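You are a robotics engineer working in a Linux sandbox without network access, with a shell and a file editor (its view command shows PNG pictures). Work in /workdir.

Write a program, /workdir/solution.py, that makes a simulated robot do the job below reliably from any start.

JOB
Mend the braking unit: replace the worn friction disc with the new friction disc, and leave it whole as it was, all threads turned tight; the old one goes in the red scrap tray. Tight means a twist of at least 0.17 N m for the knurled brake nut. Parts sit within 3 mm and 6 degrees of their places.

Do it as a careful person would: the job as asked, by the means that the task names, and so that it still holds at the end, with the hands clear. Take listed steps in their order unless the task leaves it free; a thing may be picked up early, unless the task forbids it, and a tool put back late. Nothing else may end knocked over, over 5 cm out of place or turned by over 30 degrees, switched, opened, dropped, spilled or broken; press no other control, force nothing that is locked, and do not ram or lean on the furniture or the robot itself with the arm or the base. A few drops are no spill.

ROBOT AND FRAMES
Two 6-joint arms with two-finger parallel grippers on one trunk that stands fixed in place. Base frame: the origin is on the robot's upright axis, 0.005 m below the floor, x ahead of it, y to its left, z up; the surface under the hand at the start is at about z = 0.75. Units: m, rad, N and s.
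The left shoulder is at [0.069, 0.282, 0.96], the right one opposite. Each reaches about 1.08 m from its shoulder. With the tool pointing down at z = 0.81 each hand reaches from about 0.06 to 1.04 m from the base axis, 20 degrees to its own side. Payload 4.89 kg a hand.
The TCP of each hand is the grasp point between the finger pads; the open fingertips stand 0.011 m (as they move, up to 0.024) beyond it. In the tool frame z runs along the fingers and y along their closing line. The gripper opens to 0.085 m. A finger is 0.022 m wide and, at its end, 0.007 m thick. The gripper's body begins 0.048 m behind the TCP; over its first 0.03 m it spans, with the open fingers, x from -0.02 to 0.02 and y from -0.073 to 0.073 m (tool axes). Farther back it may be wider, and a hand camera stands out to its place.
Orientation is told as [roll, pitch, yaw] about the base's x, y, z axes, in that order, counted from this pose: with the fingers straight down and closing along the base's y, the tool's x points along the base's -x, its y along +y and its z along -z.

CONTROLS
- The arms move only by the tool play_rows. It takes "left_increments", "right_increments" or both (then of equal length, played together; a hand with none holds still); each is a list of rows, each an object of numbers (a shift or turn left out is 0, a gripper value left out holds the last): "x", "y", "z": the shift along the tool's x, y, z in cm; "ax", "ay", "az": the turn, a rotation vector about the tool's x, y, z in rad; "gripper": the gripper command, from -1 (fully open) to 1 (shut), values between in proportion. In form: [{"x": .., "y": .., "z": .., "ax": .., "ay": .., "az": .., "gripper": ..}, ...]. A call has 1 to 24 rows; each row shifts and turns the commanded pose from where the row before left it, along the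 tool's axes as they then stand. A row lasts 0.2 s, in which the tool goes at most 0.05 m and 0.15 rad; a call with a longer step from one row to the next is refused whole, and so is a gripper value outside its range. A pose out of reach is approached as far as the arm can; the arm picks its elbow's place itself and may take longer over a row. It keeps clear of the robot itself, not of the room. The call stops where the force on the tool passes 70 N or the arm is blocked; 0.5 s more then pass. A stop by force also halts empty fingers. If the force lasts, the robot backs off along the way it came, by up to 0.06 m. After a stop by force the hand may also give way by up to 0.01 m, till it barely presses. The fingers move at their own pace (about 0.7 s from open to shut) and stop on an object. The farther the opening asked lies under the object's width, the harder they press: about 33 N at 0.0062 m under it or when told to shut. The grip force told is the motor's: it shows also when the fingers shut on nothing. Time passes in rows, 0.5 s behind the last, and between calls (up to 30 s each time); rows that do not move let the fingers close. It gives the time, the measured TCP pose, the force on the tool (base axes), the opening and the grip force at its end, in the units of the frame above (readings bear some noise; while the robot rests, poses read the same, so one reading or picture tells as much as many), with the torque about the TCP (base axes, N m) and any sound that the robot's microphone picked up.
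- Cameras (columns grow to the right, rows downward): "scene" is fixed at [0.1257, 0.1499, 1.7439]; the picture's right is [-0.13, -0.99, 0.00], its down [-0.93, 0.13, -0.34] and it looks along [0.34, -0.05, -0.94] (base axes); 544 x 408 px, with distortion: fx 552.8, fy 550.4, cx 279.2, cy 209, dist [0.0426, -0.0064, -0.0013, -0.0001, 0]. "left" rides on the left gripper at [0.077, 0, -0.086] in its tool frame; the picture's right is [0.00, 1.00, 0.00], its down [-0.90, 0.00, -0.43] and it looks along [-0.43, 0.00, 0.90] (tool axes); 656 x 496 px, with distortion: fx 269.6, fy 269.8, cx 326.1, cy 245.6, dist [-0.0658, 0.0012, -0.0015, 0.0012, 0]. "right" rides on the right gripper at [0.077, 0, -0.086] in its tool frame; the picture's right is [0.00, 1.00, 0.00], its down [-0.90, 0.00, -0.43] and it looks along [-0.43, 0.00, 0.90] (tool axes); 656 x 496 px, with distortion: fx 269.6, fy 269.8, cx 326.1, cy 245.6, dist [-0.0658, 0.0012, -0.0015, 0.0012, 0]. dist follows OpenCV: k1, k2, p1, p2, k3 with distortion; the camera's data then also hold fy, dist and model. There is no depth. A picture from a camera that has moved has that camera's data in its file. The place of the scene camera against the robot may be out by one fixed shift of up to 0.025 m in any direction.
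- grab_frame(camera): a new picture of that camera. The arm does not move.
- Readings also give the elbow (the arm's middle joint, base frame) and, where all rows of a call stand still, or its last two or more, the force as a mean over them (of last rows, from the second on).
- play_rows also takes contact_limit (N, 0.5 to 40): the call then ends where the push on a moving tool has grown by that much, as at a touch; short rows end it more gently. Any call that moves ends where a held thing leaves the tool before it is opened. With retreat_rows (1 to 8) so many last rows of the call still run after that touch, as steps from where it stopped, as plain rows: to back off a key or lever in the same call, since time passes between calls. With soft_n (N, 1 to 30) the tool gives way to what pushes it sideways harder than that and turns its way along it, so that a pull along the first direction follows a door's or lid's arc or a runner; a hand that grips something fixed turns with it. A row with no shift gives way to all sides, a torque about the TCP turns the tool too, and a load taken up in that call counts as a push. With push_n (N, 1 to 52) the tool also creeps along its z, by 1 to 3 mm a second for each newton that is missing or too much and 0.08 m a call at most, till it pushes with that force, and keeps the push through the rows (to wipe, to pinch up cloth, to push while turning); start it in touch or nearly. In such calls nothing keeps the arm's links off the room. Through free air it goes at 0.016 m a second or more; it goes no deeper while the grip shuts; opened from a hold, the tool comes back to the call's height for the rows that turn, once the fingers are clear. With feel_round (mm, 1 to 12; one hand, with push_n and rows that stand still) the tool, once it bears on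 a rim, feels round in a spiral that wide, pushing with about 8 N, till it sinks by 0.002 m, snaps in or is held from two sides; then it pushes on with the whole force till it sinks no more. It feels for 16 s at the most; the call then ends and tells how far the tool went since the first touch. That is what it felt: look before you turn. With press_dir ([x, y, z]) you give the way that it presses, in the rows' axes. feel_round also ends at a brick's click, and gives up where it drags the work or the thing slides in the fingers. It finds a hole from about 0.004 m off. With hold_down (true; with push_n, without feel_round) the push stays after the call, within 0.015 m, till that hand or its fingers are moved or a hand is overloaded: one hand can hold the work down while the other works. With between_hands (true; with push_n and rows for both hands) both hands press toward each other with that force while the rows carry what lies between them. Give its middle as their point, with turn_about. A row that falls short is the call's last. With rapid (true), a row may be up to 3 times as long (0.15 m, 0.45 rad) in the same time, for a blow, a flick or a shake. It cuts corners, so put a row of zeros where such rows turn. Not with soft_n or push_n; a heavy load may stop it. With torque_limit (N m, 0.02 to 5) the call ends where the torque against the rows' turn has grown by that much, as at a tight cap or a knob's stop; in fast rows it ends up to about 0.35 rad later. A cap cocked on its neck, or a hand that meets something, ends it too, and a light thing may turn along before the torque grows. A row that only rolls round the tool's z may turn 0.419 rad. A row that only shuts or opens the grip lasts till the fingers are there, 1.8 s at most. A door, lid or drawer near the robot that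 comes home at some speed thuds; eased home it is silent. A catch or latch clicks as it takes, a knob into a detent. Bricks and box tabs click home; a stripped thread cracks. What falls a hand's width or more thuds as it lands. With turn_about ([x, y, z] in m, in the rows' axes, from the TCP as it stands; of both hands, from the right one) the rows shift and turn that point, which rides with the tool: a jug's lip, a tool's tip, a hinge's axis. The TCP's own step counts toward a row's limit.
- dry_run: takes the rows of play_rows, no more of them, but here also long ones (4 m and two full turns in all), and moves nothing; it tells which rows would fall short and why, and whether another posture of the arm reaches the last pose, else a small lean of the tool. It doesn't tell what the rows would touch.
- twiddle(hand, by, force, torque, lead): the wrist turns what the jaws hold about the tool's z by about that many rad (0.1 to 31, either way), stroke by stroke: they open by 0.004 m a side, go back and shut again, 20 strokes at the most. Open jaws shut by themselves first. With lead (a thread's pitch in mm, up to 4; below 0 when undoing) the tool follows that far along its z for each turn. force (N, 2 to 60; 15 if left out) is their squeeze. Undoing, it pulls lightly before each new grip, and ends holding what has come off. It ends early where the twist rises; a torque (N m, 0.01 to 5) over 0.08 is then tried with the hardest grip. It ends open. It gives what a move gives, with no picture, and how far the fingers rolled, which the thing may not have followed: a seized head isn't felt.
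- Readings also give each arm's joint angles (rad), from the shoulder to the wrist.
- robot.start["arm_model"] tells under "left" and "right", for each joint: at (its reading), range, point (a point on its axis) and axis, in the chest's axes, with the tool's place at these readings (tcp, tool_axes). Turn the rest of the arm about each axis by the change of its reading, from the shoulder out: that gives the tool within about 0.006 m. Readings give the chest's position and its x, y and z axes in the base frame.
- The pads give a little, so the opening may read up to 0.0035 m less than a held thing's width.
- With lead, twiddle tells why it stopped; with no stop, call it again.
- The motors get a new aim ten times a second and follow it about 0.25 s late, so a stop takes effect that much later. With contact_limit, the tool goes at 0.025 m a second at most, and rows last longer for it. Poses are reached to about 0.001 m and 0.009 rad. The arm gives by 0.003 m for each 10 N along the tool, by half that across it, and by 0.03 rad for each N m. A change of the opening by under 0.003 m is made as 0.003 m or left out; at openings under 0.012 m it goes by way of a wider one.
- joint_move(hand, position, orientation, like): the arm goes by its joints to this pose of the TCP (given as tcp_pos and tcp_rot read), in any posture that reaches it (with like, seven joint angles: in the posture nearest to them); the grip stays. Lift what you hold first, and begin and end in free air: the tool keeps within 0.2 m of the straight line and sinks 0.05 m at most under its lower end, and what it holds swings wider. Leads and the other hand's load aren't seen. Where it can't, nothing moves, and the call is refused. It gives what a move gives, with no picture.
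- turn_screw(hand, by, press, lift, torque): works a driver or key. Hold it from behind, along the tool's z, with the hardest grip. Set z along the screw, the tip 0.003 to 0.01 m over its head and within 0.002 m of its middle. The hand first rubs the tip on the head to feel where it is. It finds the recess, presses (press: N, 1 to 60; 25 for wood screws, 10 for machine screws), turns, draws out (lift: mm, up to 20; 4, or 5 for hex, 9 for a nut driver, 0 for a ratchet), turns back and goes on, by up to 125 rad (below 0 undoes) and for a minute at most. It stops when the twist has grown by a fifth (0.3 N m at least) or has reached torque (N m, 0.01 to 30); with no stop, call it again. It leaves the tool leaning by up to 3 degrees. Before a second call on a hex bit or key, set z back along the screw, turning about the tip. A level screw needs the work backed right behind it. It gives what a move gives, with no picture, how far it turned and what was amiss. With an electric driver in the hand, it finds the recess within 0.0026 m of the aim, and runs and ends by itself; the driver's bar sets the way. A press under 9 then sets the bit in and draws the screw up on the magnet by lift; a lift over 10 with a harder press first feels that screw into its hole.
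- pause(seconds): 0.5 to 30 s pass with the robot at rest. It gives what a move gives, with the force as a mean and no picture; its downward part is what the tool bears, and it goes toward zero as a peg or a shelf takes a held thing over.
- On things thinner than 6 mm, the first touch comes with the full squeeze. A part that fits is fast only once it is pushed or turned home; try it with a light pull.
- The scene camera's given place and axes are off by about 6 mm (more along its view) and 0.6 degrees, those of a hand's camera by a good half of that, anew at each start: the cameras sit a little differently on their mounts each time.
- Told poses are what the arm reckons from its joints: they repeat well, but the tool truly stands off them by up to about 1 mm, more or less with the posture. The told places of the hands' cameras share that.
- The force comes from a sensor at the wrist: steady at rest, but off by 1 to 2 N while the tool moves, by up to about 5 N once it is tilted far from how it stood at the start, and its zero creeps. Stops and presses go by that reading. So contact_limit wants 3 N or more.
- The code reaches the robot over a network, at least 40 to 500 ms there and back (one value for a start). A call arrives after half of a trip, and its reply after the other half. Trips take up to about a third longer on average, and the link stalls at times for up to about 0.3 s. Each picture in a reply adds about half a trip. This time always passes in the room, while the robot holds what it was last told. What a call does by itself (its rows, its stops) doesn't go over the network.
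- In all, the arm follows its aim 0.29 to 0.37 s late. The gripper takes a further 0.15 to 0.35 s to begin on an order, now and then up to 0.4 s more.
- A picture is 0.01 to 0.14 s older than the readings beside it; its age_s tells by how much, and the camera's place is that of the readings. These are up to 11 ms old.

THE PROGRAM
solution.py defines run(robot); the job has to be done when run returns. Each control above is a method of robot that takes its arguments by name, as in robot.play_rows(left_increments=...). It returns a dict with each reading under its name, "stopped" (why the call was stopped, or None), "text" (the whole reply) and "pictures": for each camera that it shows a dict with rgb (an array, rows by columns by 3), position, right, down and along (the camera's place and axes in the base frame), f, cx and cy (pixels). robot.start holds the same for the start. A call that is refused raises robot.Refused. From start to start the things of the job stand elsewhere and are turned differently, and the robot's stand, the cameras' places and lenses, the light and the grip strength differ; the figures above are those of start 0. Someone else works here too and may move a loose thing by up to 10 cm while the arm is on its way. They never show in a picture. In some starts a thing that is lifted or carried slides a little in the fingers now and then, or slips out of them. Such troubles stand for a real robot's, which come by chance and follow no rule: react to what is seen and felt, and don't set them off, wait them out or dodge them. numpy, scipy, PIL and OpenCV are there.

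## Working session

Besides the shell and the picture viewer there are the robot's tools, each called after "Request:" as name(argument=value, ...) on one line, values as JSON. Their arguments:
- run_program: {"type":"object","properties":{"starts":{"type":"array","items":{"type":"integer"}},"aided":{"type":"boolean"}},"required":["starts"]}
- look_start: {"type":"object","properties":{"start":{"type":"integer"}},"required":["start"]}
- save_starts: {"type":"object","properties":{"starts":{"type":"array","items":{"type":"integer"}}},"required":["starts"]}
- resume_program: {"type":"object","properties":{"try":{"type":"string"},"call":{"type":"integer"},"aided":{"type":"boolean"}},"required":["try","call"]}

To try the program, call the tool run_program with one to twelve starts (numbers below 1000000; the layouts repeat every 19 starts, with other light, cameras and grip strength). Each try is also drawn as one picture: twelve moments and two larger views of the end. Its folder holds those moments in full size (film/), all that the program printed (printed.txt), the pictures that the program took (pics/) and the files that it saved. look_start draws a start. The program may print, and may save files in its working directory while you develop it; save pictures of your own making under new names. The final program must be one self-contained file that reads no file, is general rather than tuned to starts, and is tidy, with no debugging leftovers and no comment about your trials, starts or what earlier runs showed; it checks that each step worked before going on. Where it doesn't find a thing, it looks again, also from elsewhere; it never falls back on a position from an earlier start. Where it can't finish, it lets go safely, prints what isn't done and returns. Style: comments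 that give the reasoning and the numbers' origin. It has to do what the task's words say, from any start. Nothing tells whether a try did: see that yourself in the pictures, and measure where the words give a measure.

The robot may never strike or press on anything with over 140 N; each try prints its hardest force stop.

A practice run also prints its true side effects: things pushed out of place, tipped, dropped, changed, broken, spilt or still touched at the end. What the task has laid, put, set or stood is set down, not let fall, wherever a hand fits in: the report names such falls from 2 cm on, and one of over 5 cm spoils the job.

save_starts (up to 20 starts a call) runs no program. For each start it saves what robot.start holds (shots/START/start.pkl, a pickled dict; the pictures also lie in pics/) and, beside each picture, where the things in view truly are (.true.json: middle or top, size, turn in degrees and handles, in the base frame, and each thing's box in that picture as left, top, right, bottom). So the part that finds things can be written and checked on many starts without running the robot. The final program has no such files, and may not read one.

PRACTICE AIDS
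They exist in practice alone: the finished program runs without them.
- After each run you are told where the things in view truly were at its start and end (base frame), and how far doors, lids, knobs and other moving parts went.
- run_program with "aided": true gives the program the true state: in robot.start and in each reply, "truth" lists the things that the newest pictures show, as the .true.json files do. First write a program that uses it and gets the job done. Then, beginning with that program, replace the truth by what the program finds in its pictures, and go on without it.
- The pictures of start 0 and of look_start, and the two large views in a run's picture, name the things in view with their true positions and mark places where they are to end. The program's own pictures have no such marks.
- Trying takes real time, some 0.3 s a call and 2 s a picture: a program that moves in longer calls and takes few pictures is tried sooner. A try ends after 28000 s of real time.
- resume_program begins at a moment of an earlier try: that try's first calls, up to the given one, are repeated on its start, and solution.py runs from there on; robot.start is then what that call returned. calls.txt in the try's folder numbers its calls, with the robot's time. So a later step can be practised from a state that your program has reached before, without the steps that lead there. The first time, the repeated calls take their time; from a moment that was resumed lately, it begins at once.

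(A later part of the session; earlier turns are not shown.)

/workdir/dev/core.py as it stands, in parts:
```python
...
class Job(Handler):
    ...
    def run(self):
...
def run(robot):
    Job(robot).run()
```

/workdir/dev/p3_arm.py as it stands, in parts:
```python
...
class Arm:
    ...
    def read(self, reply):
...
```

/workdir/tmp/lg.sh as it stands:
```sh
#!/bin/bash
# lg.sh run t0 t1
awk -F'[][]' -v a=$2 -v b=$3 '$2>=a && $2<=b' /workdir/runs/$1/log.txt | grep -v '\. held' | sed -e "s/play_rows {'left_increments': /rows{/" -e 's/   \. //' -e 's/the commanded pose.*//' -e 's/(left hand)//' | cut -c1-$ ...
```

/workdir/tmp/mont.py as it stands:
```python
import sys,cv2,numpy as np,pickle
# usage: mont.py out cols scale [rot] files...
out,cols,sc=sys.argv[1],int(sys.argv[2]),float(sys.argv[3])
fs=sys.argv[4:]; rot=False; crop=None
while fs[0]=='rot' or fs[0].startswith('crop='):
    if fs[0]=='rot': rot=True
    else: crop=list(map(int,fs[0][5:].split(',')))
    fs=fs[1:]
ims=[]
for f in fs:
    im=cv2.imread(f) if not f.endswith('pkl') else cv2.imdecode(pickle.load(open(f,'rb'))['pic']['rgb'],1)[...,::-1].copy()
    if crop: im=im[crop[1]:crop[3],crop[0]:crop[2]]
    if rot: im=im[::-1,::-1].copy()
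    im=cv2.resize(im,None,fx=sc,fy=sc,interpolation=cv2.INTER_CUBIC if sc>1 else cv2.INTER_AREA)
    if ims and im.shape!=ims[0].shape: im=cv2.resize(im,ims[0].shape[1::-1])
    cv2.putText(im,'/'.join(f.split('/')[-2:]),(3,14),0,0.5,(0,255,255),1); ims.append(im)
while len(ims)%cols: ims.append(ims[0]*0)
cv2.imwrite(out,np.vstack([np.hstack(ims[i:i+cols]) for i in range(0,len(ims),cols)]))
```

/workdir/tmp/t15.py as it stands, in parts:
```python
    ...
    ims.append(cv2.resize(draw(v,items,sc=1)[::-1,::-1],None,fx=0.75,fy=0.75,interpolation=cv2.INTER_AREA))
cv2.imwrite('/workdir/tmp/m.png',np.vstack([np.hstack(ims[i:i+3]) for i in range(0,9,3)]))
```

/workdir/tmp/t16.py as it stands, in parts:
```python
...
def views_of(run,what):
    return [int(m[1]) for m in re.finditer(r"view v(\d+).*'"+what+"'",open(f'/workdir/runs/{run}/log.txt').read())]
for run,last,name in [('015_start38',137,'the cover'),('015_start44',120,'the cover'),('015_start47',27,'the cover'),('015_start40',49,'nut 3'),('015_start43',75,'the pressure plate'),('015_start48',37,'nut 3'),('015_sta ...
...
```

Request:
run_program(starts=[100,101,102,103,104,105,106,107,108,109,113,115])

```text
start 100: the program ran to its end; ended at 1235 s after 541 calls; force stops 0; side effects: none; picture: runs/017_start100/film.png
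truly, at the start (base frame, m): braking unit middle [0.47, 0.04, 0.793], turned -88.0 degrees; new friction disc middle [0.582, 0.281, 0.766], turned 131.0 degrees; red brake cover middle [0.47, 0.04, 0.837], turned -88.0 degrees; red scrap tray top [0.537, -0.295, 0.752], turned -99.0 degrees; brake leaflet middle [0.745, -0.118, 0.88], turned -100.0 degrees; spares board middle [0.603, 0.318, 0.752], turned -119.0 degrees; red scrap tray middle [0.537, -0.295, 0.76], turned -99.0 degrees
truly, at the end (base frame, m): braking unit middle [0.47, 0.04, 0.793], turned -88.0 degrees; red brake cover middle [0.47, 0.04, 0.837], turned -88.0 degrees; worn friction disc middle [0.538, -0.295, 0.762], turned -107.0 degrees; red scrap tray top [0.537, -0.295, 0.752], turned -99.0 degrees; brake leaflet middle [0.745, -0.118, 0.88], turned -100.0 degrees; spares board middle [0.603, 0.318, 0.752], turned -119.0 degrees
[599 v54] fit the pressure plate: the pressure plate has slipped out of the fingers
[652 v62] fit the pressure plate: the pressure plate has been moved
[716 v70] fit the pressure plate: the pressure plate has slipped out of the fingers
[917 v84] nut 1 is down and holds 0.21 N m
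[1042 v91] nut 2 is down and holds 0.22 N m
[1169 v98] nut 3 is down and holds 0.26 N m
[1233 v107] the cover is home, pressed with 19 N
[1235 v107] Done: the new disc is in, the nuts are tight, the cover is on, the worn disc is in the tray.

start 101: the program ran to its end; ended at 1169 s after 542 calls; force stops 0; side effects: none; picture: runs/017_start101/film.png
truly, at the start (base frame, m): braking unit middle [0.735, 0.148, 0.785], turned -158.0 degrees; new friction disc middle [0.732, 0.4, 0.75], turned -155.0 degrees; red brake cover middle [0.735, 0.148, 0.829], turned -158.0 degrees; red scrap tray top [0.635, -0.174, 0.744], turned -120.0 degrees; red scrap tray middle [0.635, -0.174, 0.752], turned -120.0 degrees; brake leaflet middle [0.867, -0.148, 0.872], turned -121.0 degrees; spares board middle [0.836, 0.312, 0.744], turned -106.0 degrees
truly, at the end (base frame, m): braking unit middle [0.735, 0.148, 0.785], turned -158.0 degrees; red brake cover middle [0.735, 0.148, 0.829], turned -158.0 degrees; worn friction disc middle [0.635, -0.174, 0.754], turned 173.0 degrees; red scrap tray top [0.635, -0.174, 0.744], turned -120.0 degrees; spares board middle [0.836, 0.312, 0.744], turned -106.0 degrees; brake leaflet middle [0.867, -0.148, 0.872], turned -121.0 degrees
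[398 v29] undo nut 3: nut 3 has slipped out of the fingers
[606 v56] fit the new disc: the new disc has been moved
[846 v80] nut 1 is down and holds 0.24 N m
[977 v87] nut 2 is down and holds 0.21 N m
[1100 v94] nut 3 is down and holds 0.21 N m
[1168 v103] the cover is home, pressed with 27 N
[1169 v103] Done: the new disc is in, the nuts are tight, the cover is on, the worn disc is in the tray.

start 102: the program ran to its end; ended at 1447 s after 570 calls; force stops 0; side effects: none; picture: runs/017_start102/film.png
truly, at the start (base frame, m): braking unit middle [0.47, 0.11, 0.794], turned -124.0 degrees; new friction disc middle [0.53, 0.404, 0.766], turned 25.0 degrees; red brake cover middle [0.47, 0.11, 0.838], turned -124.0 degrees; red scrap tray top [0.532, -0.15, 0.753], turned -89.0 degrees; brake leaflet middle [0.723, 0.16, 0.882], turned -96.0 degrees; spares board middle [0.519, 0.462, 0.753], turned -76.0 degrees; red scrap tray middle [0.532, -0.15, 0.761], turned -89.0 degrees
truly, at the end (base frame, m): braking unit middle [0.469, 0.111, 0.794], turned -124.0 degrees; red brake cover middle [0.469, 0.111, 0.838], turned -125.0 degrees; worn friction disc middle [0.533, -0.149, 0.763], turned -129.0 degrees; red scrap tray top [0.532, -0.15, 0.753], turned -89.0 degrees; brake leaflet middle [0.723, 0.16, 0.882], turned -96.0 degrees; red scrap tray middle [0.532, -0.15, 0.761], turned -89.0 degrees
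[133 v19] take the cover off: the cover has slipped out of the fingers
[518 v37] undo nut 3: nut 3 has slipped out of the fingers
[689 v54] put the worn disc in the scrap tray: the worn disc has slipped out of the fingers
[1079 v91] nut 1 is down and holds 0.24 N m
[1225 v98] nut 2 is down and holds 0.23 N m
[1366 v105] nut 3 is down and holds 0.22 N m
[1444 v114] the cover is home, pressed with 20 N
[1446 v114] Done: the new disc is in, the nuts are tight, the cover is on, the worn disc is in the tray.

start 103: the program ran to its end; ended at 1143 s after 521 calls; force stops 0; side effects: none; picture: runs/017_start103/film.png
truly, at the start (base frame, m): braking unit middle [0.898, 0.172, 0.792], turned 165.0 degrees; new friction disc middle [1.108, 0.232, 0.765], turned -2.0 degrees; red brake cover middle [0.898, 0.172, 0.836], turned 165.0 degrees; red scrap tray top [0.737, -0.184, 0.751], turned -140.0 degrees; red scrap tray middle [0.737, -0.184, 0.759], turned -140.0 degrees
truly, at the end (base frame, m): braking unit middle [0.898, 0.172, 0.792], turned 166.0 degrees; red brake cover middle [0.898, 0.172, 0.836], turned 166.0 degrees; worn friction disc middle [0.737, -0.184, 0.761], turned 147.0 degrees; red scrap tray top [0.737, -0.184, 0.751], turned -140.0 degrees; spares board middle [1.121, 0.231, 0.751], turned -139.0 degrees; brake leaflet middle [1.054, -0.153, 0.879], turned -140.0 degrees
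[816 v77] nut 1 is down and holds 0.21 N m
[944 v84] nut 2 is down and holds 0.22 N m
[1072 v91] nut 3 is down and holds 0.21 N m
[1141 v100] the cover is home, pressed with 28 N
[1142 v100] Done: the new disc is in, the nuts are tight, the cover is on, the worn disc is in the tray.

start 104: the program ran to its end; ended at 1123 s after 490 calls; force stops 0; side effects: none; picture: runs/017_start104/film.png
truly, at the start (base frame, m): braking unit middle [0.719, 0.079, 0.794], turned -129.0 degrees; new friction disc middle [0.75, 0.492, 0.767], turned 56.0 degrees; red brake cover middle [0.719, 0.079, 0.838], turned -129.0 degrees; red scrap tray top [0.908, -0.102, 0.753], turned -69.0 degrees; spares board middle [0.765, 0.458, 0.753], turned -112.0 degrees; brake leaflet middle [1.009, 0.235, 0.882], turned -83.0 degrees
truly, at the end (base frame, m): braking unit middle [0.719, 0.079, 0.794], turned -129.0 degrees; red brake cover middle [0.719, 0.079, 0.838], turned -130.0 degrees; worn friction disc middle [0.908, -0.102, 0.763], turned -114.0 degrees; red scrap tray top [0.908, -0.102, 0.753], turned -69.0 degrees; brake leaflet middle [1.009, 0.235, 0.882], turned -83.0 degrees; red scrap tray middle [0.908, -0.102, 0.762], turned -69.0 degrees
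[772 v63] nut 1 is down and holds 0.21 N m
[910 v70] nut 2 is down and holds 0.21 N m
[1051 v77] nut 3 is down and holds 0.21 N m
[1121 v86] the cover is home, pressed with 16 N
[1123 v86] Done: the new disc is in, the nuts are tight, the cover is on, the worn disc is in the tray.

start 105: the program ran to its end; ended at 1724 s after 683 calls; force stops 0; side effects: none; picture: runs/017_start105/film.png
truly, at the start (base frame, m): braking unit middle [0.399, 0.305, 0.789], turned -102.0 degrees; new friction disc middle [0.512, 0.495, 0.762], turned -22.0 degrees; red brake cover middle [0.399, 0.305, 0.833], turned -102.0 degrees; red scrap tray top [0.568, -0.11, 0.748], turned -91.0 degrees; brake leaflet middle [0.754, 0.087, 0.877], turned -92.0 degrees; red scrap tray middle [0.568, -0.11, 0.757], turned -91.0 degrees; spares board middle [0.528, 0.47, 0.748], turned -103.0 degrees
truly, at the end (base frame, m): braking unit middle [0.399, 0.305, 0.789], turned -102.0 degrees; red brake cover middle [0.399, 0.305, 0.833], turned -101.0 degrees; worn friction disc middle [0.569, -0.111, 0.758], turned -39.0 degrees; red scrap tray top [0.568, -0.11, 0.748], turned -91.0 degrees; spares board middle [0.528, 0.47, 0.748], turned -103.0 degrees
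[533 v39] put the worn disc in the scrap tray: the worn disc has slipped out of the fingers
[688 v56] put the worn disc in the scrap tray: the fingers met something beside the worn disc
[976 v86] put the worn disc in the scrap tray: the fingers met something beside the worn disc
[1373 v126] nut 1 is down and holds 0.22 N m
[1510 v133] nut 2 is down and holds 0.21 N m
[1650 v140] nut 3 is down and holds 0.29 N m
[1722 v149] the cover is home, pressed with 29 N
[1724 v149] Done: the new disc is in, the nuts are tight, the cover is on, the worn disc is in the tray.

start 106: the program ran to its end; ended at 1266 s after 523 calls; force stops 0; side effects: none; picture: runs/017_start106/film.png
truly, at the start (base frame, m): braking unit middle [0.672, 0.131, 0.797], turned -139.0 degrees; new friction disc middle [0.787, 0.408, 0.77], turned -119.0 degrees; red brake cover middle [0.672, 0.131, 0.841], turned -139.0 degrees; red scrap tray top [0.794, -0.17, 0.756], turned -74.0 degrees; red scrap tray middle [0.794, -0.17, 0.765], turned -74.0 degrees; spares board middle [0.798, 0.443, 0.756], turned -100.0 degrees
truly, at the end (base frame, m): braking unit middle [0.673, 0.131, 0.797], turned -139.0 degrees; red brake cover middle [0.673, 0.131, 0.841], turned -140.0 degrees; worn friction disc middle [0.792, -0.17, 0.766], turned -121.0 degrees; red scrap tray top [0.794, -0.17, 0.756], turned -74.0 degrees; brake leaflet middle [1.021, 0.18, 0.885], turned -97.0 degrees
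[430 v29] undo nut 3: nut 3 has slipped out of the fingers
[684 v56] fit the pressure plate: the pressure plate has been moved
[920 v73] nut 1 is down and holds 0.24 N m
[1056 v80] nut 2 is down and holds 0.22 N m
[1191 v87] nut 3 is down and holds 0.22 N m
[1263 v96] the cover is home, pressed with 16 N
[1265 v96] Done: the new disc is in, the nuts are tight, the cover is on, the worn disc is in the tray.

start 107: the program ran to its end; ended at 1010 s after 480 calls; force stops 0; side effects: none; picture: runs/017_start107/film.png
truly, at the start (base frame, m): braking unit middle [0.833, 0.14, 0.799], turned -47.0 degrees; new friction disc middle [0.932, 0.484, 0.772], turned 65.0 degrees; red brake cover middle [0.833, 0.14, 0.843], turned -47.0 degrees; red scrap tray top [0.929, -0.154, 0.758], turned -59.0 degrees; red scrap tray middle [0.929, -0.154, 0.767], turned -59.0 degrees
truly, at the end (base frame, m): braking unit middle [0.833, 0.14, 0.799], turned -47.0 degrees; red brake cover middle [0.833, 0.14, 0.843], turned -47.0 degrees; worn friction disc middle [0.929, -0.153, 0.768], turned -71.0 degrees; red scrap tray top [0.929, -0.154, 0.758], turned -59.0 degrees; brake leaflet middle [1.096, 0.189, 0.887], turned -95.0 degrees; red scrap tray middle [0.929, -0.154, 0.767], turned -59.0 degrees
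[705 v63] nut 1 is down and holds 0.22 N m
[825 v70] nut 2 is down and holds 0.23 N m
[946 v77] nut 3 is down and holds 0.27 N m
[1009 v86] the cover is home, pressed with 19 N
[1010 v86] Done: the new disc is in, the nuts are tight, the cover is on, the worn disc is in the tray.

start 108: the program ran to its end; ended at 1605 s after 712 calls; force stops 0; side effects: none; picture: runs/017_start108/film.png
truly, at the start (base frame, m): braking unit middle [0.671, 0.086, 0.786], turned -136.0 degrees; new friction disc middle [0.97, 0.362, 0.759], turned -77.0 degrees; red brake cover middle [0.671, 0.086, 0.83], turned -136.0 degrees; red scrap tray top [0.631, -0.134, 0.745], turned -135.0 degrees; red scrap tray middle [0.631, -0.134, 0.753], turned -135.0 degrees
truly, at the end (base frame, m): braking unit middle [0.671, 0.085, 0.786], turned -136.0 degrees; red brake cover middle [0.671, 0.085, 0.83], turned -135.0 degrees; worn friction disc middle [0.631, -0.134, 0.755], turned -154.0 degrees; red scrap tray top [0.631, -0.134, 0.745], turned -135.0 degrees; brake leaflet middle [0.945, 0.041, 0.873], turned -129.0 degrees; red scrap tray middle [0.631, -0.134, 0.753], turned -135.0 degrees
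[214 v23] undo nut 1: nut 1 has slipped out of the fingers
[445 v31] undo nut 3: nut 3 has slipped out of the fingers
[507 v40] undo nut 3: nut 3 has been moved
[584 v49] undo nut 3: nut 3 has slipped out of the fingers
[742 v66] put the worn disc in the scrap tray: the worn disc has slipped out of the fingers
[1030 v96] nut 1 is down and holds 0.24 N m
[1157 v103] nut 2 is down and holds 0.26 N m
[1194 v109] fit and tighten nut 3: nut 3 has slipped out of the fingers
[1262 v118] fit and tighten nut 3: nut 3 has slipped out of the fingers
[1536 v140] nut 3 is down and holds 0.23 N m
[1604 v149] the cover is home, pressed with 22 N
[1605 v149] Done: the new disc is in, the nuts are tight, the cover is on, the worn disc is in the tray.

start 109: the program ran to its end; ended at 1133 s after 485 calls; force stops 0; side effects: none; picture: runs/017_start109/film.png
truly, at the start (base frame, m): braking unit middle [0.633, 0.184, 0.789], turned -135.0 degrees; new friction disc middle [0.628, 0.355, 0.762], turned 126.0 degrees; red brake cover middle [0.633, 0.184, 0.833], turned -135.0 degrees; red scrap tray top [0.719, -0.223, 0.748], turned -108.0 degrees; red scrap tray middle [0.719, -0.223, 0.756], turned -108.0 degrees; spares board middle [0.624, 0.391, 0.748], turned -75.0 degrees; brake leaflet middle [0.885, 0.108, 0.877], turned -86.0 degrees
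truly, at the end (base frame, m): braking unit middle [0.633, 0.184, 0.789], turned -135.0 degrees; red brake cover middle [0.633, 0.184, 0.833], turned -135.0 degrees; worn friction disc middle [0.719, -0.224, 0.758], turned 174.0 degrees; red scrap tray top [0.719, -0.223, 0.748], turned -108.0 degrees; brake leaflet middle [0.885, 0.108, 0.877], turned -86.0 degrees; spares board middle [0.624, 0.391, 0.748], turned -75.0 degrees
[790 v65] nut 1 is down and holds 0.23 N m
[925 v72] nut 2 is down and holds 0.21 N m
[1058 v79] nut 3 is down and holds 0.21 N m
[1131 v88] the cover is home, pressed with 23 N
[1133 v88] Done: the new disc is in, the nuts are tight, the cover is on, the worn disc is in the tray.

start 113: the program ran to its end; ended at 1097 s after 514 calls; force stops 0; side effects: none; picture: runs/017_start113/film.png
truly, at the start (base frame, m): braking unit middle [0.885, 0.162, 0.78], turned -120.0 degrees; new friction disc middle [1.066, 0.261, 0.753], turned 124.0 degrees; red brake cover middle [0.885, 0.162, 0.824], turned -120.0 degrees; red scrap tray top [0.615, -0.197, 0.739], turned -145.0 degrees; red scrap tray middle [0.615, -0.197, 0.747], turned -145.0 degrees
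truly, at the end (base frame, m): braking unit middle [0.886, 0.162, 0.78], turned -120.0 degrees; red brake cover middle [0.886, 0.162, 0.824], turned -119.0 degrees; worn friction disc middle [0.615, -0.197, 0.749], turned -159.0 degrees; red scrap tray top [0.615, -0.197, 0.739], turned -145.0 degrees; spares board middle [1.068, 0.208, 0.739], turned -146.0 degrees; brake leaflet middle [0.942, -0.172, 0.868], turned -142.0 degrees
[786 v75] nut 1 is down and holds 0.23 N m
[906 v82] nut 2 is down and holds 0.22 N m
[1029 v89] nut 3 is down and holds 0.22 N m
[1096 v98] the cover is home, pressed with 29 N
[1097 v98] Done: the new disc is in, the nuts are tight, the cover is on, the worn disc is in the tray.

start 115: the program ran to its end; ended at 1238 s after 520 calls; force stops 0; side effects: none; picture: runs/017_start115/film.png
truly, at the start (base frame, m): braking unit middle [0.401, 0.357, 0.793], turned -40.0 degrees; new friction disc middle [0.441, 0.567, 0.766], turned 0.0 degrees; red brake cover middle [0.401, 0.357, 0.837], turned -40.0 degrees; red scrap tray top [0.565, -0.04, 0.752], turned -60.0 degrees; spares board middle [0.467, 0.561, 0.752], turned -85.0 degrees; red scrap tray middle [0.565, -0.04, 0.76], turned -60.0 degrees; brake leaflet middle [0.7, 0.357, 0.881], turned -84.0 degrees
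truly, at the end (base frame, m): braking unit middle [0.402, 0.357, 0.793], turned -39.0 degrees; red brake cover middle [0.402, 0.357, 0.837], turned -40.0 degrees; worn friction disc middle [0.566, -0.04, 0.762], turned -91.0 degrees; red scrap tray top [0.565, -0.04, 0.752], turned -60.0 degrees; brake leaflet middle [0.7, 0.357, 0.881], turned -84.0 degrees; spares board middle [0.467, 0.561, 0.752], turned -85.0 degrees
[791 v63] nut 1 is down and holds 0.21 N m
[927 v70] nut 2 is down and holds 0.31 N m
[1062 v77] nut 3 is down and holds 0.26 N m
[1144 v85] fit the cover: the cover does not go on
[1236 v95] the cover is home, pressed with 22 N
[1238 v95] Done: the new disc is in, the nuts are tight, the cover is on, the worn disc is in the tray.
```

```bash
cd /workdir && grep -il "crack\|strip" runs/017_*/log.txt; for r in runs/017_*; do echo -n "$r: "; grep -o "'[^']*\(sound\|heard\|thud\|click\|snap\)[^']*'" $r/log.txt | sort | uniq -c | tr '\n' ' ' | cut -c1-300; echo; done
python3 - <<'E'
import re,glob,subprocess
fs=[]
for r in sorted(glob.glob('/workdir/runs/017_*')):
    s=open(r+'/log.txt').read()
    a=s[:s.index('=== done fit the new disc')]; b=s[:s.index('=== done fit and tighten nut 3')]
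    fs+= [f"{r}/v{re.findall(r'view v(\d+)',x)[-1]}.pkl" for x in (a,b)]
subprocess.run(['python3','/workdir/tmp/mont.py','/workdir/tmp/m.png','6','1.2','crop=215,190,435,390']+fs)
E
```

```text
runs/017_start100:       1 'heard: pop'       1 'heard: snap'       1 'heard: thud' 

runs/017_start101:       1 'heard: pop'       1 'heard: snap'       1 'heard: thud' 

runs/017_start102:       1 'heard: pop'       1 'heard: snap'       2 'heard: thud' 

runs/017_start103:       1 'heard: pop'       1 'heard: snap' 

runs/017_start104:       1 'heard: pop'       1 'heard: snap' 

runs/017_start105:       1 'heard: pop'       1 'heard: snap' 

runs/017_start106:       1 'heard: pop'       1 'heard: snap' 

runs/017_start107:       1 'heard: pop'       1 'heard: snap' 

runs/017_start108:       1 'heard: pop'       1 'heard: snap'       4 'heard: thud' 

runs/017_start109:       1 'heard: pop'       1 'heard: snap' 

runs/017_start113:       1 'heard: pop'       1 'heard: snap' 

runs/017_start115:       1 'heard: pop'       1 'heard: snap' 
```

View /workdir/tmp/m.png

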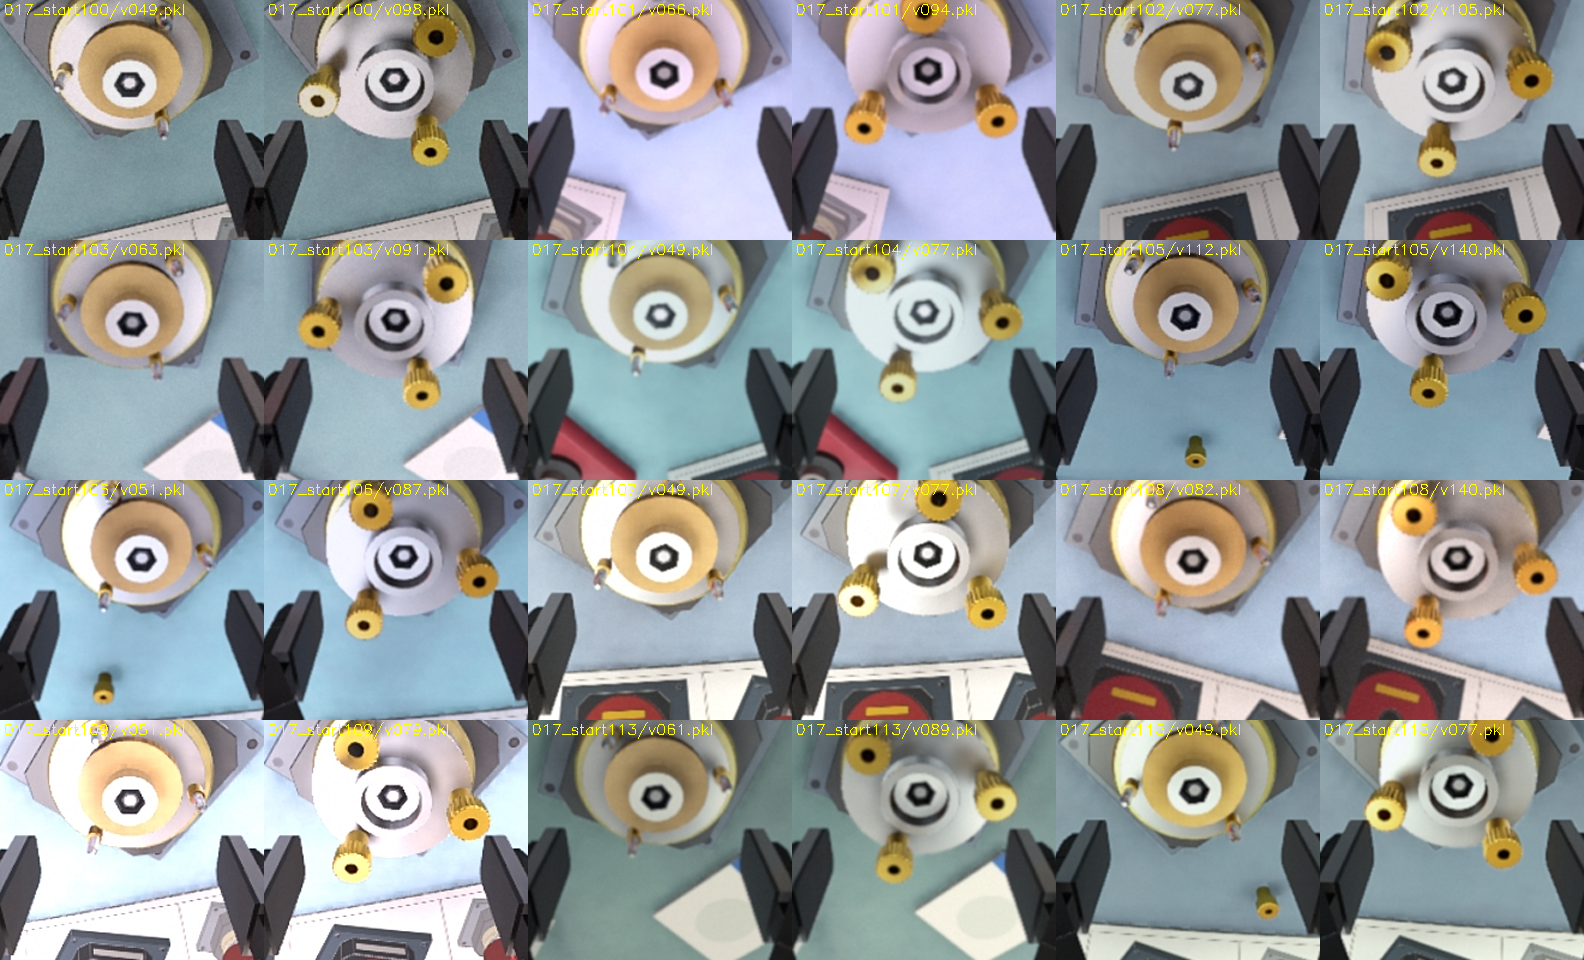

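View /workdir/runs/017_start105/film.png

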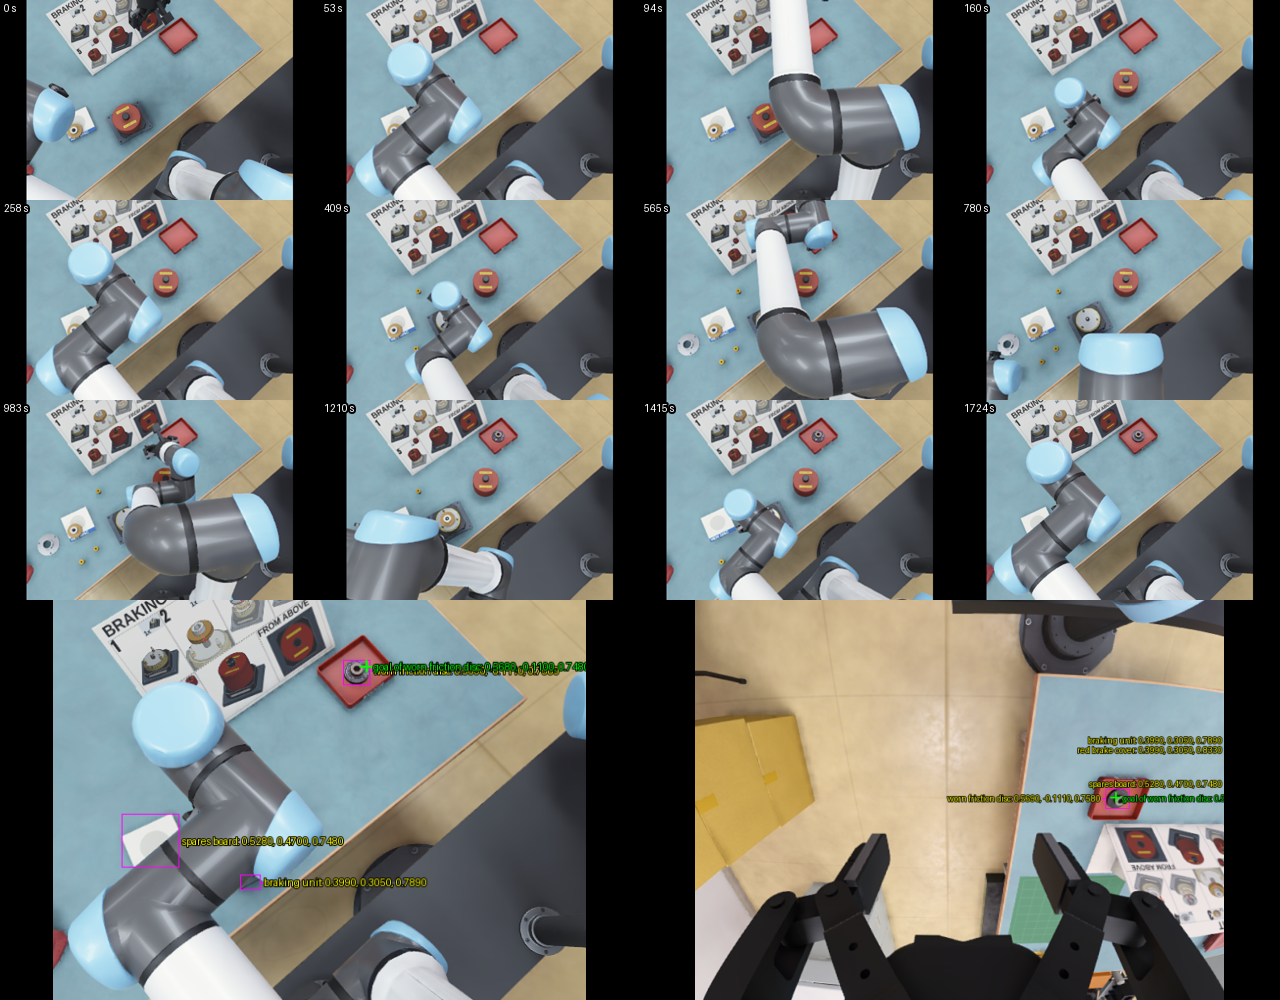

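```bash
cd /workdir && cp -r dev dev_bak17 && tmp/lg.sh 017_start115 1062 1225 215 | cut -c1-215
```

```text
[1062] rows{5} [0.4014, 0.3563, 0.8986] [-0.004, 0.0, 0.215] F [-0.8, 0.7, 0.0] Tz -0.03 gap 0.0704 0.1 q6 0.0 
[1062]   view v077 ['install_nut', 'locate_unit']
[1062] unit True [0.4014 0.3561 0.7478] y-39.2 t0.0 q [0.83] 
[1062] rise nut 3 -0.65 [0.88]
[1062] PRINT nut 3 is down and holds 0.26 N m
[1062] === done fit and tighten nut 3 real 1086
[1064] rows{3} [0.4015, 0.3563, 0.8986] [-0.004, 0.0, 0.215] F [-0.7, 0.5, -0.2] Tz -0.03 gap 0.0704 0.1 q6 0.0 
[1064]   view v078 ['install', 'locate_unit']
[1064] unit True [0.4014 0.3561 0.7478] y-39.2 t0.0 q [0.85] 
[1068] rows{10} [0.4687, 0.1479, 0.8987] [0.003, 0.004, 1.196] F [0.0, 0.1, -0.1] Tz -0.03 gap 0.0704 0.0 q6 1.506 
[1069] rows{3} [0.4685, 0.1478, 0.8936] [0.003, 0.005, 1.194] F [-0.5, -0.2, 0.2] Tz 0.0 gap 0.0704 0.0 q6 1.503 
[1069]   view v079 ['locate', 'inspect']
[1074] rows{16} [0.4669, 0.1477, 0.8937] [0.002, 0.002, -0.311] F [-0.6, 0.7, -0.3] Tz -0.02 gap 0.0704 0.1 q6 0.003 
[1074]   view v080 ['locate', 'inspect']
[1078] rows{16} [0.4669, 0.1476, 0.8937] [-0.001, 0.007, -1.81] F [-0.6, 0.6, 0.0] Tz -0.04 gap 0.0704 0.1 q6 -1.494 
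[1078]   view v081 ['locate', 'inspect']
[1078] inspect the cover True [0.4671 0.1466 0.7477] y-62.7 t0.0 [0.96, 0.95, 0.96] 
[1078] grasp the cover [0.    0.    0.096] y45.0 t0.0 0.026 hand [0.4671 0.1466 0.8437] y-17.7 t0.0 room 0.0738
[1083] rows{1} [0.4669, 0.1476, 0.8937] [0.0, 0.007, -1.81] F [-0.7, 0.2, -0.1] Tz -0.03 gap 0.0404 0.1 q6 -1.494 
[1087] rows{14} [0.467, 0.1463, 0.8939] [-0.001, -0.003, -0.311] F [-0.6, 0.5, 0.0] Tz -0.04 gap 0.0404 0.1 q6 0.003 
[1088] rows{4} [0.4673, 0.1464, 0.8758] [-0.001, -0.003, -0.312] F [-0.2, 0.0, -0.1] Tz -0.02 gap 0.0404 0.1 q6 0.002 
[1088]   view v082 ['fetch', 'pick']
[1091] rows{6, 'contact_limit': 8} [0.4671, 0.1463, 0.8435] [-0.001, -0.003, -0.312] F [0.1, -0.2, 0.4] Tz -0.02 gap 0.0404 0.1 q6 0.002 
[1093] rows{1} [0.4671, 0.1463, 0.8437] [-0.001, -0.003, -0.312] F [-0.9, 0.5, 1.7] Tz -0.06 gap 0.026 45.1 q6 0.002 
[1097] rows{12, 'contact_limit': 36} [0.4668, 0.1465, 0.912] [-0.001, -0.003, -0.312] F [-0.7, 0.4, -2.1] Tz -0.03 gap 0.026 44.7 q6 0.002 
[1099] rows{4} [0.4671, 0.1464, 0.9651] [-0.001, -0.003, -0.312] F [0.4, 0.1, -1.9] Tz -0.03 gap 0.026 44.5 q6 0.002 
[1102] rows{11} [0.4013, 0.3561, 0.9638] [-0.002, -0.004, 0.098] F [-0.9, 0.9, -1.1] Tz -0.01 gap 0.026 44.9 q6 -0.115 
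[1102]   view v083 ['install', 'lower_on']
[1102] grip the cover slid False [-0.0012  0.0005 -0.0961] y-49.0 t0.0 q [0.61] 
[1102] unit True [0.4019 0.3558 0.7478] y-39.2 t0.0 q [0.6] 
[1104] rows{4} [0.4036, 0.3555, 0.9565] [-0.004, 0.005, 0.173] F [-0.1, 0.4, -0.7] Tz -0.02 gap 0.026 45.1 q6 -0.037 
[1111] rows{24, 'contact_limit': 5} [0.4034, 0.3562, 0.8903] [-0.002, 0.003, 0.173] F [-0.8, 2.3, 0.0] Tz 0.0 gap 0.026 44.5 q6 -0.038 ["stopped in row 24 : the force on the tool changed by as much as was asked; 
[1112] rows{5, 'contact_limit': 9} [0.4034, 0.3563, 0.8903] [-0.002, 0.003, 0.173] F [-1.0, 2.0, 0.3] Tz -0.01 gap 0.026 45.0 q6 -0.038 ["stopped in row 4 : the force on the tool changed by as much as was asked; 
[1115] rows{8} [0.4035, 0.3555, 0.9555] [-0.002, 0.005, 0.173] F [-0.2, 1.1, -2.0] Tz -0.03 gap 0.026 44.9 q6 -0.038 
[1117] rows{4} [0.4034, 0.3558, 0.9648] [-0.002, 0.005, 0.173] F [0.1, 0.5, -1.6] Tz -0.03 gap 0.026 44.5 q6 -0.038 
[1117]   view v084 ['install', 'lower_on']
[1117] grip the cover slid False [-0.0012  0.0005 -0.0961] y-49.2 t0.0 q [0.62] 
[1117] unit True [0.4017 0.3556 0.7478] y-39.2 t0.0 q [0.61] 
[1119] rows{3} [0.4025, 0.3547, 0.9563] [0.005, -0.003, 0.173] F [0.1, 0.7, -1.0] Tz -0.01 gap 0.026 44.9 q6 -0.03 
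[1125] rows{24, 'contact_limit': 5} [0.4028, 0.3557, 0.8904] [0.005, -0.003, 0.173] F [-1.1, 0.9, 0.2] Tz -0.02 gap 0.026 44.8 q6 -0.031 ["stopped in row 24 : the force on the tool changed by as much as was asked; 
[1127] rows{5, 'contact_limit': 9} [0.4028, 0.3557, 0.8903] [0.005, -0.005, 0.173] F [-1.4, 0.8, 1.5] Tz -0.02 gap 0.026 44.5 q6 -0.033 ["stopped in row 4 : the force on the tool changed by as much as was asked; 
[1129] rows{8} [0.4026, 0.3551, 0.9557] [0.005, -0.003, 0.173] F [0.0, -0.2, -1.9] Tz -0.03 gap 0.026 45.1 q6 -0.031 
[1131] rows{4} [0.4032, 0.356, 0.965] [-0.003, -0.003, 0.173] F [-0.2, 0.2, -2.4] Tz -0.02 gap 0.026 44.6 q6 -0.04 
[1131]   view v085 ['install', 'lower_on']
[1131] grip the cover slid False [-0.0012  0.0004 -0.0961] y-49.3 t0.0 q [0.6] 
[1131] unit True [0.4019 0.3555 0.7478] y-39.3 t0.0 q [0.65] 
[1133] rows{4} [0.4035, 0.355, 0.956] [-0.003, -0.003, 0.173] F [-0.6, 0.5, -0.8] Tz -0.01 gap 0.026 45.0 q6 -0.037 
[1140] rows{24, 'contact_limit': 5} [0.4029, 0.356, 0.8903] [0.002, -0.003, 0.171] F [-1.2, 1.4, 0.8] Tz -0.02 gap 0.026 45.0 q6 -0.037 ["stopped in row 24 : the force on the tool changed by as much as was asked; 
[1141] rows{5, 'contact_limit': 9} [0.4029, 0.356, 0.8902] [0.002, -0.003, 0.173] F [-1.0, 2.1, 1.1] Tz -0.01 gap 0.026 44.5 q6 -0.037 ["stopped in row 4 : the force on the tool changed by as much as was asked; 
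[1144] rows{8} [0.4031, 0.3552, 0.9555] [0.002, -0.003, 0.173] F [0.0, -0.4, -1.9] Tz -0.02 gap 0.026 44.8 q6 -0.035 
[1144] PRINT fit the cover: the cover does not go on
[1145] rows{3, 'contact_limit': 15} [0.4028, 0.3553, 0.9648] [0.002, -0.003, 0.173] F [-0.7, -0.2, -1.3] Tz -0.03 gap 0.026 45.2 q6 -0.035 
[1145] placing the cover 19 hand [0.3047 0.6584 0.8434] y67.5 t0.0 part [0.3039 0.6575 0.7473] y18.2 t0.0
[1149] rows{12} [0.3044, 0.6583, 0.9656] [0.003, -0.005, 1.18] F [-0.2, 0.1, -0.7] Tz 0.0 gap 0.026 44.5 q6 0.007 
[1151] rows{7} [0.3046, 0.6584, 0.8736] [0.003, -0.005, 1.178] F [0.1, 1.0, -2.0] Tz -0.01 gap 0.026 44.0 q6 0.007 
[1151]   view v086 ['park', 'set_down']
[1151] grip the cover slid False [-0.0012  0.0004 -0.0961] y-49.5 t0.0 q [0.67] 
[1155] rows{17, 'contact_limit': 4} [0.3048, 0.6588, 0.8459] [0.001, -0.007, 1.178] F [-1.0, 0.3, 0.2] Tz -0.04 gap 0.026 45.0 q6 0.005 ["stopped in row 9 : the force on the tool changed by as much as was asked; 
[1156] rows{1} [0.3048, 0.6589, 0.8459] [-0.004, 0.001, 1.178] F [-0.9, 0.3, 0.2] Tz -0.04 gap 0.0396 0.1 q6 0.002 
[1158] rows{5} [0.3046, 0.6584, 0.8784] [-0.002, 0.001, 1.178] F [-1.5, 1.6, -0.7] Tz -0.03 gap 0.0396 0.1 q6 0.002 
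[1160] rows{1} [0.3046, 0.6584, 0.8784] [-0.004, 0.001, 1.178] F [-1.4, 1.1, -0.8] Tz -0.03 gap 0.0516 0.0 q6 0.002 
[1162] rows{4, 'contact_limit': 15} [0.3049, 0.6584, 0.8936] [-0.004, 0.001, 1.178] F [-1.1, 1.2, -0.4] Tz -0.01 gap 0.0516 0.1 q6 0.002 
[1163] rows{1} [0.3049, 0.6585, 0.8936] [-0.004, 0.001, 1.178] F [-1.3, 0.9, -0.7] Tz 0.0 gap 0.0708 0.0 q6 0.002 
[1167] rows{12} [0.4014, 0.3554, 0.8932] [-0.002, 0.0, 0.211] F [-0.4, 0.3, 0.0] Tz -0.03 gap 0.0708 0.1 q6 0.0 
[1167]   view v087 ['install', 'locate_unit']
[1167] unit True [0.4014 0.3563 0.7478] y-39.2 t0.0 q [0.87] 
[1173] rows{24} [0.3037, 0.6583, 0.8936] [-0.003, 0.002, 2.677] F [-0.7, 0.2, -0.2] Tz -0.01 gap 0.0708 0.0 q6 1.499 
[1173]   view v088 ['locate', 'inspect']
[1178] rows{16} [0.3038, 0.6583, 0.8938] [-0.001, -0.004, 1.182] F [-0.3, 0.4, 0.2] Tz 0.0 gap 0.0708 0.0 q6 0.003 
[1178]   view v089 ['locate', 'inspect']
[1182] rows{16} [0.304, 0.6584, 0.894] [0.004, -0.003, -0.318] F [-0.4, 0.5, -0.1] Tz -0.02 gap 0.0708 0.0 q6 -1.497 
[1182]   view v090 ['locate', 'inspect']
[1182] inspect the cover True [0.3048 0.6582 0.7476] y18.2 t0.0 [0.95, 0.96, 0.96] 
[1182] grasp the cover [0.    0.    0.096] y45.0 t0.0 0.026 hand [0.3048 0.6582 0.8436] y63.2 t0.0 room 0.0738
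[1186] rows{1} [0.304, 0.6584, 0.894] [0.004, -0.003, -0.318] F [-0.1, 0.6, 0.1] Tz -0.02 gap 0.0396 0.0 q6 -1.496 
[1190] rows{14} [0.3047, 0.6582, 0.8939] [0.002, 0.005, 1.099] F [-0.9, 0.3, -0.4] Tz -0.02 gap 0.0396 0.0 q6 -0.073 
[1192] rows{4} [0.3045, 0.6579, 0.8753] [0.002, 0.005, 1.098] F [0.3, 0.3, -0.4] Tz -0.01 gap 0.0396 0.2 q6 -0.075 
[1192]   view v091 ['fetch', 'pick']
[1195] rows{6, 'contact_limit': 8} [0.305, 0.6587, 0.8439] [0.002, 0.005, 1.098] F [-0.2, -0.5, -1.4] Tz -0.01 gap 0.0396 0.1 q6 -0.075 
[1196] rows{1} [0.3052, 0.6586, 0.8437] [0.002, 0.005, 1.098] F [-1.7, -1.2, 0.7] Tz -0.02 gap 0.026 45.2 q6 -0.075 
[1200] rows{12, 'contact_limit': 36} [0.3047, 0.658, 0.9125] [0.002, 0.005, 1.098] F [-1.0, 0.0, -1.7] Tz -0.03 gap 0.026 45.0 q6 -0.073 
[1202] rows{4} [0.3047, 0.6578, 0.9661] [0.002, 0.005, 1.098] F [-0.2, 0.1, -1.6] Tz -0.03 gap 0.026 44.7 q6 -0.073 
[1206] rows{14} [0.403, 0.3564, 0.9643] [-0.002, 0.002, 0.1] F [-0.9, 0.7, -1.5] Tz -0.02 gap 0.026 44.6 q6 -0.112 
[1206]   view v092 ['install', 'lower_on']
[1206] grip the cover slid False [-0.0004  0.0003 -0.0961] y-44.4 t0.0 q [0.86] 
[1206] unit True [0.4017 0.3556 0.7478] y-39.3 t0.0 q [0.63] 
[1208] rows{3} [0.4017, 0.3554, 0.9563] [0.007, 0.002, 0.092] F [-1.0, 0.3, -1.2] Tz 0.0 gap 0.026 44.5 q6 -0.112 
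[1214] rows{24, 'contact_limit': 5} [0.4022, 0.3558, 0.8882] [0.005, 0.004, 0.092] F [-1.1, 2.0, -0.2] Tz -0.01 gap 0.026 44.7 q6 -0.113 ["stopped in row 24 : the force on the tool changed by as much as was asked; 
[1216] rows{1} [0.402, 0.3547, 0.8879] [0.003, 0.004, 0.092] F [-0.7, 0.6, 0.0] Tz 0.0 gap 0.0396 0.1 q6 -0.112 
[1218] rows{5} [0.4017, 0.3548, 0.9199] [0.005, 0.0, 0.093] F [-1.3, 0.4, -0.6] Tz -0.02 gap 0.0396 0.0 q6 -0.112 
[1220] rows{1} [0.4018, 0.3548, 0.9198] [0.005, 0.0, 0.093] F [-0.7, 0.5, -0.9] Tz -0.03 gap 0.0708 0.0 q6 -0.112 
[1221] rows{5} [0.4017, 0.3557, 0.923] [-0.003, 0.0, 0.211] F [-0.5, 1.2, -0.9] Tz -0.02 gap 0.0708 0.0 q6 0.0 
[1221]   view v093 ['attempt', 'install']
[1221] seated the cover True [0.9] 
[1221] === done fit the cover real 1235
[1224] rows{3} [0.4017, 0.3557, 0.9229] [-0.003, 0.0, 0.211] F [-0.3, 1.1, -0.8] Tz -0.02 gap 0.0708 0.0 q6 0.0 
[1224]   view v094 ['press_cover', 'locate_unit']
[1224] unit True [0.4021 0.3563 0.7478] y-39.3 t0.0 q [0.24] 
```

```bash
cd /workdir && tmp/lg.sh 017_start105 520 1130 230 | grep -v 'rows{\|view v'
```

```text
[529] placing the worn disc 1 hand [ 0.5674 -0.1102  0.7825] y-35.7 t0.0 part [ 0.5675 -0.1102  0.7483] y-155.7 t0.0
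[533] PRINT put the worn disc in the scrap tray: the worn disc has slipped out of the fingers
[552] inspect the scrap tray True [ 0.5674 -0.1103  0.7436] y-91.2 t0.0 [0.91, 0.91, 0.91] 
[558] unit True [0.398  0.3045 0.7448] y-101.5 t0.0 q [0.95] 
[558] seated the worn disc False [0.22] 
[574] search the worn disc [('[0.5232 0.1189 0.766 ] y-153.4 t180.0', [0.92, 0.94, 0.92], '')]
[609] inspect the worn disc True [0.5233 0.1196 0.7654] y-90.0 t180.0 [0.92, 0.92, 0.95] 
[609] grasp the worn disc [-0.     -0.     -0.0044] y0.0 t180.0 0.058 hand [0.5233 0.1196 0.7698] y-15.1 t0.0 room 0.0099
[627] placing the worn disc 26 hand [0.5841 0.0265 0.7692] y169.9 t0.0 part [0.584  0.0265 0.7648] y0.0 t180.0
[640] grip the worn disc slid False [-0.0005  0.     -0.0044] y45.0 t180.0 q [0.46] 
[658] unit True [0.3982 0.3045 0.7448] y-101.5 t0.0 q [0.89] 
[658] seated the worn disc False [0.11] 
[673] inspect the worn disc True [0.5834 0.0264 0.7654] y180.0 t180.0 [0.92, 0.92, 0.87] 
[673] grasp the worn disc [-0.     -0.0056 -0.0089] y90.0 t135.0 0.058 hand [0.5779 0.0274 0.7743] y169.4 t45.0 room 0.0017
[688] PRINT put the worn disc in the scrap tray: the fingers met something beside the worn disc
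[710] inspect the scrap tray True [ 0.5674 -0.1104  0.7437] y-91.2 t0.0 [0.91, 0.91, 0.91] 
[714] unit True [0.3981 0.3046 0.7448] y-101.6 t0.0 q [0.91] 
[714] seated the worn disc False [0.09] 
[727] inspect the worn disc True [0.5834 0.0266 0.7652] y146.3 t180.0 [0.92, 0.95, 0.92] 
[727] grasp the worn disc [ 0.0053 -0.0014 -0.0026] y-15.0 t142.5 0.058 hand [0.5801 0.0309 0.7678] y-52.6 t37.5 room 0.0043
[744] placing the worn disc 26 hand [0.4233 0.6326 0.779 ] y-115.7 t52.5 part [0.4247 0.6354 0.7738] y-100.7 t90.0
[754] grip the worn disc slid False [ 0.0023  0.0002 -0.0057] y15.0 t142.5 q [0.88] 
[769] unit True [0.3983 0.3045 0.7448] y-101.5 t0.0 q [0.9] 
[769] seated the worn disc False [0.1] 
[785] search the worn disc []
[785] inspect the worn disc False
[815] search the worn disc [('[0.4114 0.6397 0.7725] y-90.7 t90.0', [0.94, 0.96], '')]
[843] inspect the worn disc True [0.4111 0.6399 0.7742] y-68.8 t90.0 [0.73, 0.96, 1.0] 
[843] grasp the worn disc [ 0.0151 -0.0151  0.023 ] y135.1 t90.0 0.028 hand [0.4204 0.6609 0.7956] y66.3 t0.0 room 0.0289
[860] placing the worn disc 26 hand [0.5693 0.0292 0.7946] y169.9 t0.0 part [0.5921 0.0251 0.7738] y34.8 t90.0
[875] grip the worn disc slid True [-0.0225  0.0003 -0.0245] y-135.3 t89.4 q [0.88] 
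[875] placing the worn disc 26 hand [0.5698 0.0294 0.798 ] y169.9 t0.6 part [0.5921 0.0251 0.7738] y34.6 t90.0
[896] unit True [0.3983 0.3044 0.7448] y-101.5 t0.0 q [0.91] 
[896] seated the worn disc False [0.1] 
[909] search the worn disc []
[909] inspect the worn disc False
[939] search the worn disc [('[0.5937 0.0324 0.7728] y21.1 t89.7', [0.88, 0.92], '')]
[963] inspect the worn disc True [0.5938 0.0328 0.7745] y-8.9 t90.0 [0.81, 0.95, 0.97] 
[963] grasp the worn disc [ 0.0091 -0.0002  0.0356] y178.7 t45.0 0.028 hand [0.5587 0.0391 0.7836] y169.8 t45.0 room 0.0027
[976] PRINT put the worn disc in the scrap tray: the fingers met something beside the worn disc
[998] inspect the scrap tray True [ 0.5673 -0.1103  0.7437] y-91.2 t0.0 [0.91, 0.91, 0.88] 
[1002] unit True [0.3981 0.3045 0.7448] y-101.5 t0.0 q [0.91] 
[1002] seated the worn disc False [0.11] 
[1015] inspect the worn disc True [0.5937 0.0329 0.7745] y-6.8 t90.0 [0.75, 0.95, 0.97] 
[1015] grasp the worn disc [ 0.0156  0.0032 -0.0025] y11.7 t90.0 0.058 hand [0.5969 0.0365 0.7899] y-10.2 t15.0 room 0.0194
[1034] placing the worn disc 26 hand [0.433  0.6527 0.7895] y64.3 t0.0 part [0.4316 0.6497 0.7738] y52.6 t90.0
[1044] grip the worn disc slid False [-0.0027 -0.0002 -0.0157] y-10.6 t90.0 q [0.6] 
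[1057] unit True [0.3982 0.3044 0.7448] y-101.5 t0.0 q [0.92] 
[1057] seated the worn disc False [0.07] 
[1072] inspect the worn disc True [0.4257 0.6524 0.7742] y74.7 t90.0 [0.75, 0.93, 0.92] 
[1072] grasp the worn disc [ 0.0076 -0.0013  0.0362] y-9.7 t41.3 0.028 hand [0.4104 0.6197 0.7819] y65.0 t48.8 room 0.0076
[1092] placing the worn disc 1 hand [ 0.5624 -0.1043  0.7844] y129.3 t41.3 part [ 0.5673 -0.1103  0.7483] y139.0 t0.0
[1101] placing the worn disc 1 hand [ 0.5624 -0.1043  0.7844] y129.3 t41.3 part [ 0.5673 -0.1103  0.7483] y139.0 t0.0
[1104] grip the worn disc slid False [ 0.0168  0.0002 -0.0323] y10.3 t41.3 q [1.0] 
[1128] inspect the worn disc True [ 0.5678 -0.1115  0.749 ] y141.1 t0.0 [0.97, 0.87, 0.89] 
[1128] === done put the worn disc in the scrap tray real 1094
```

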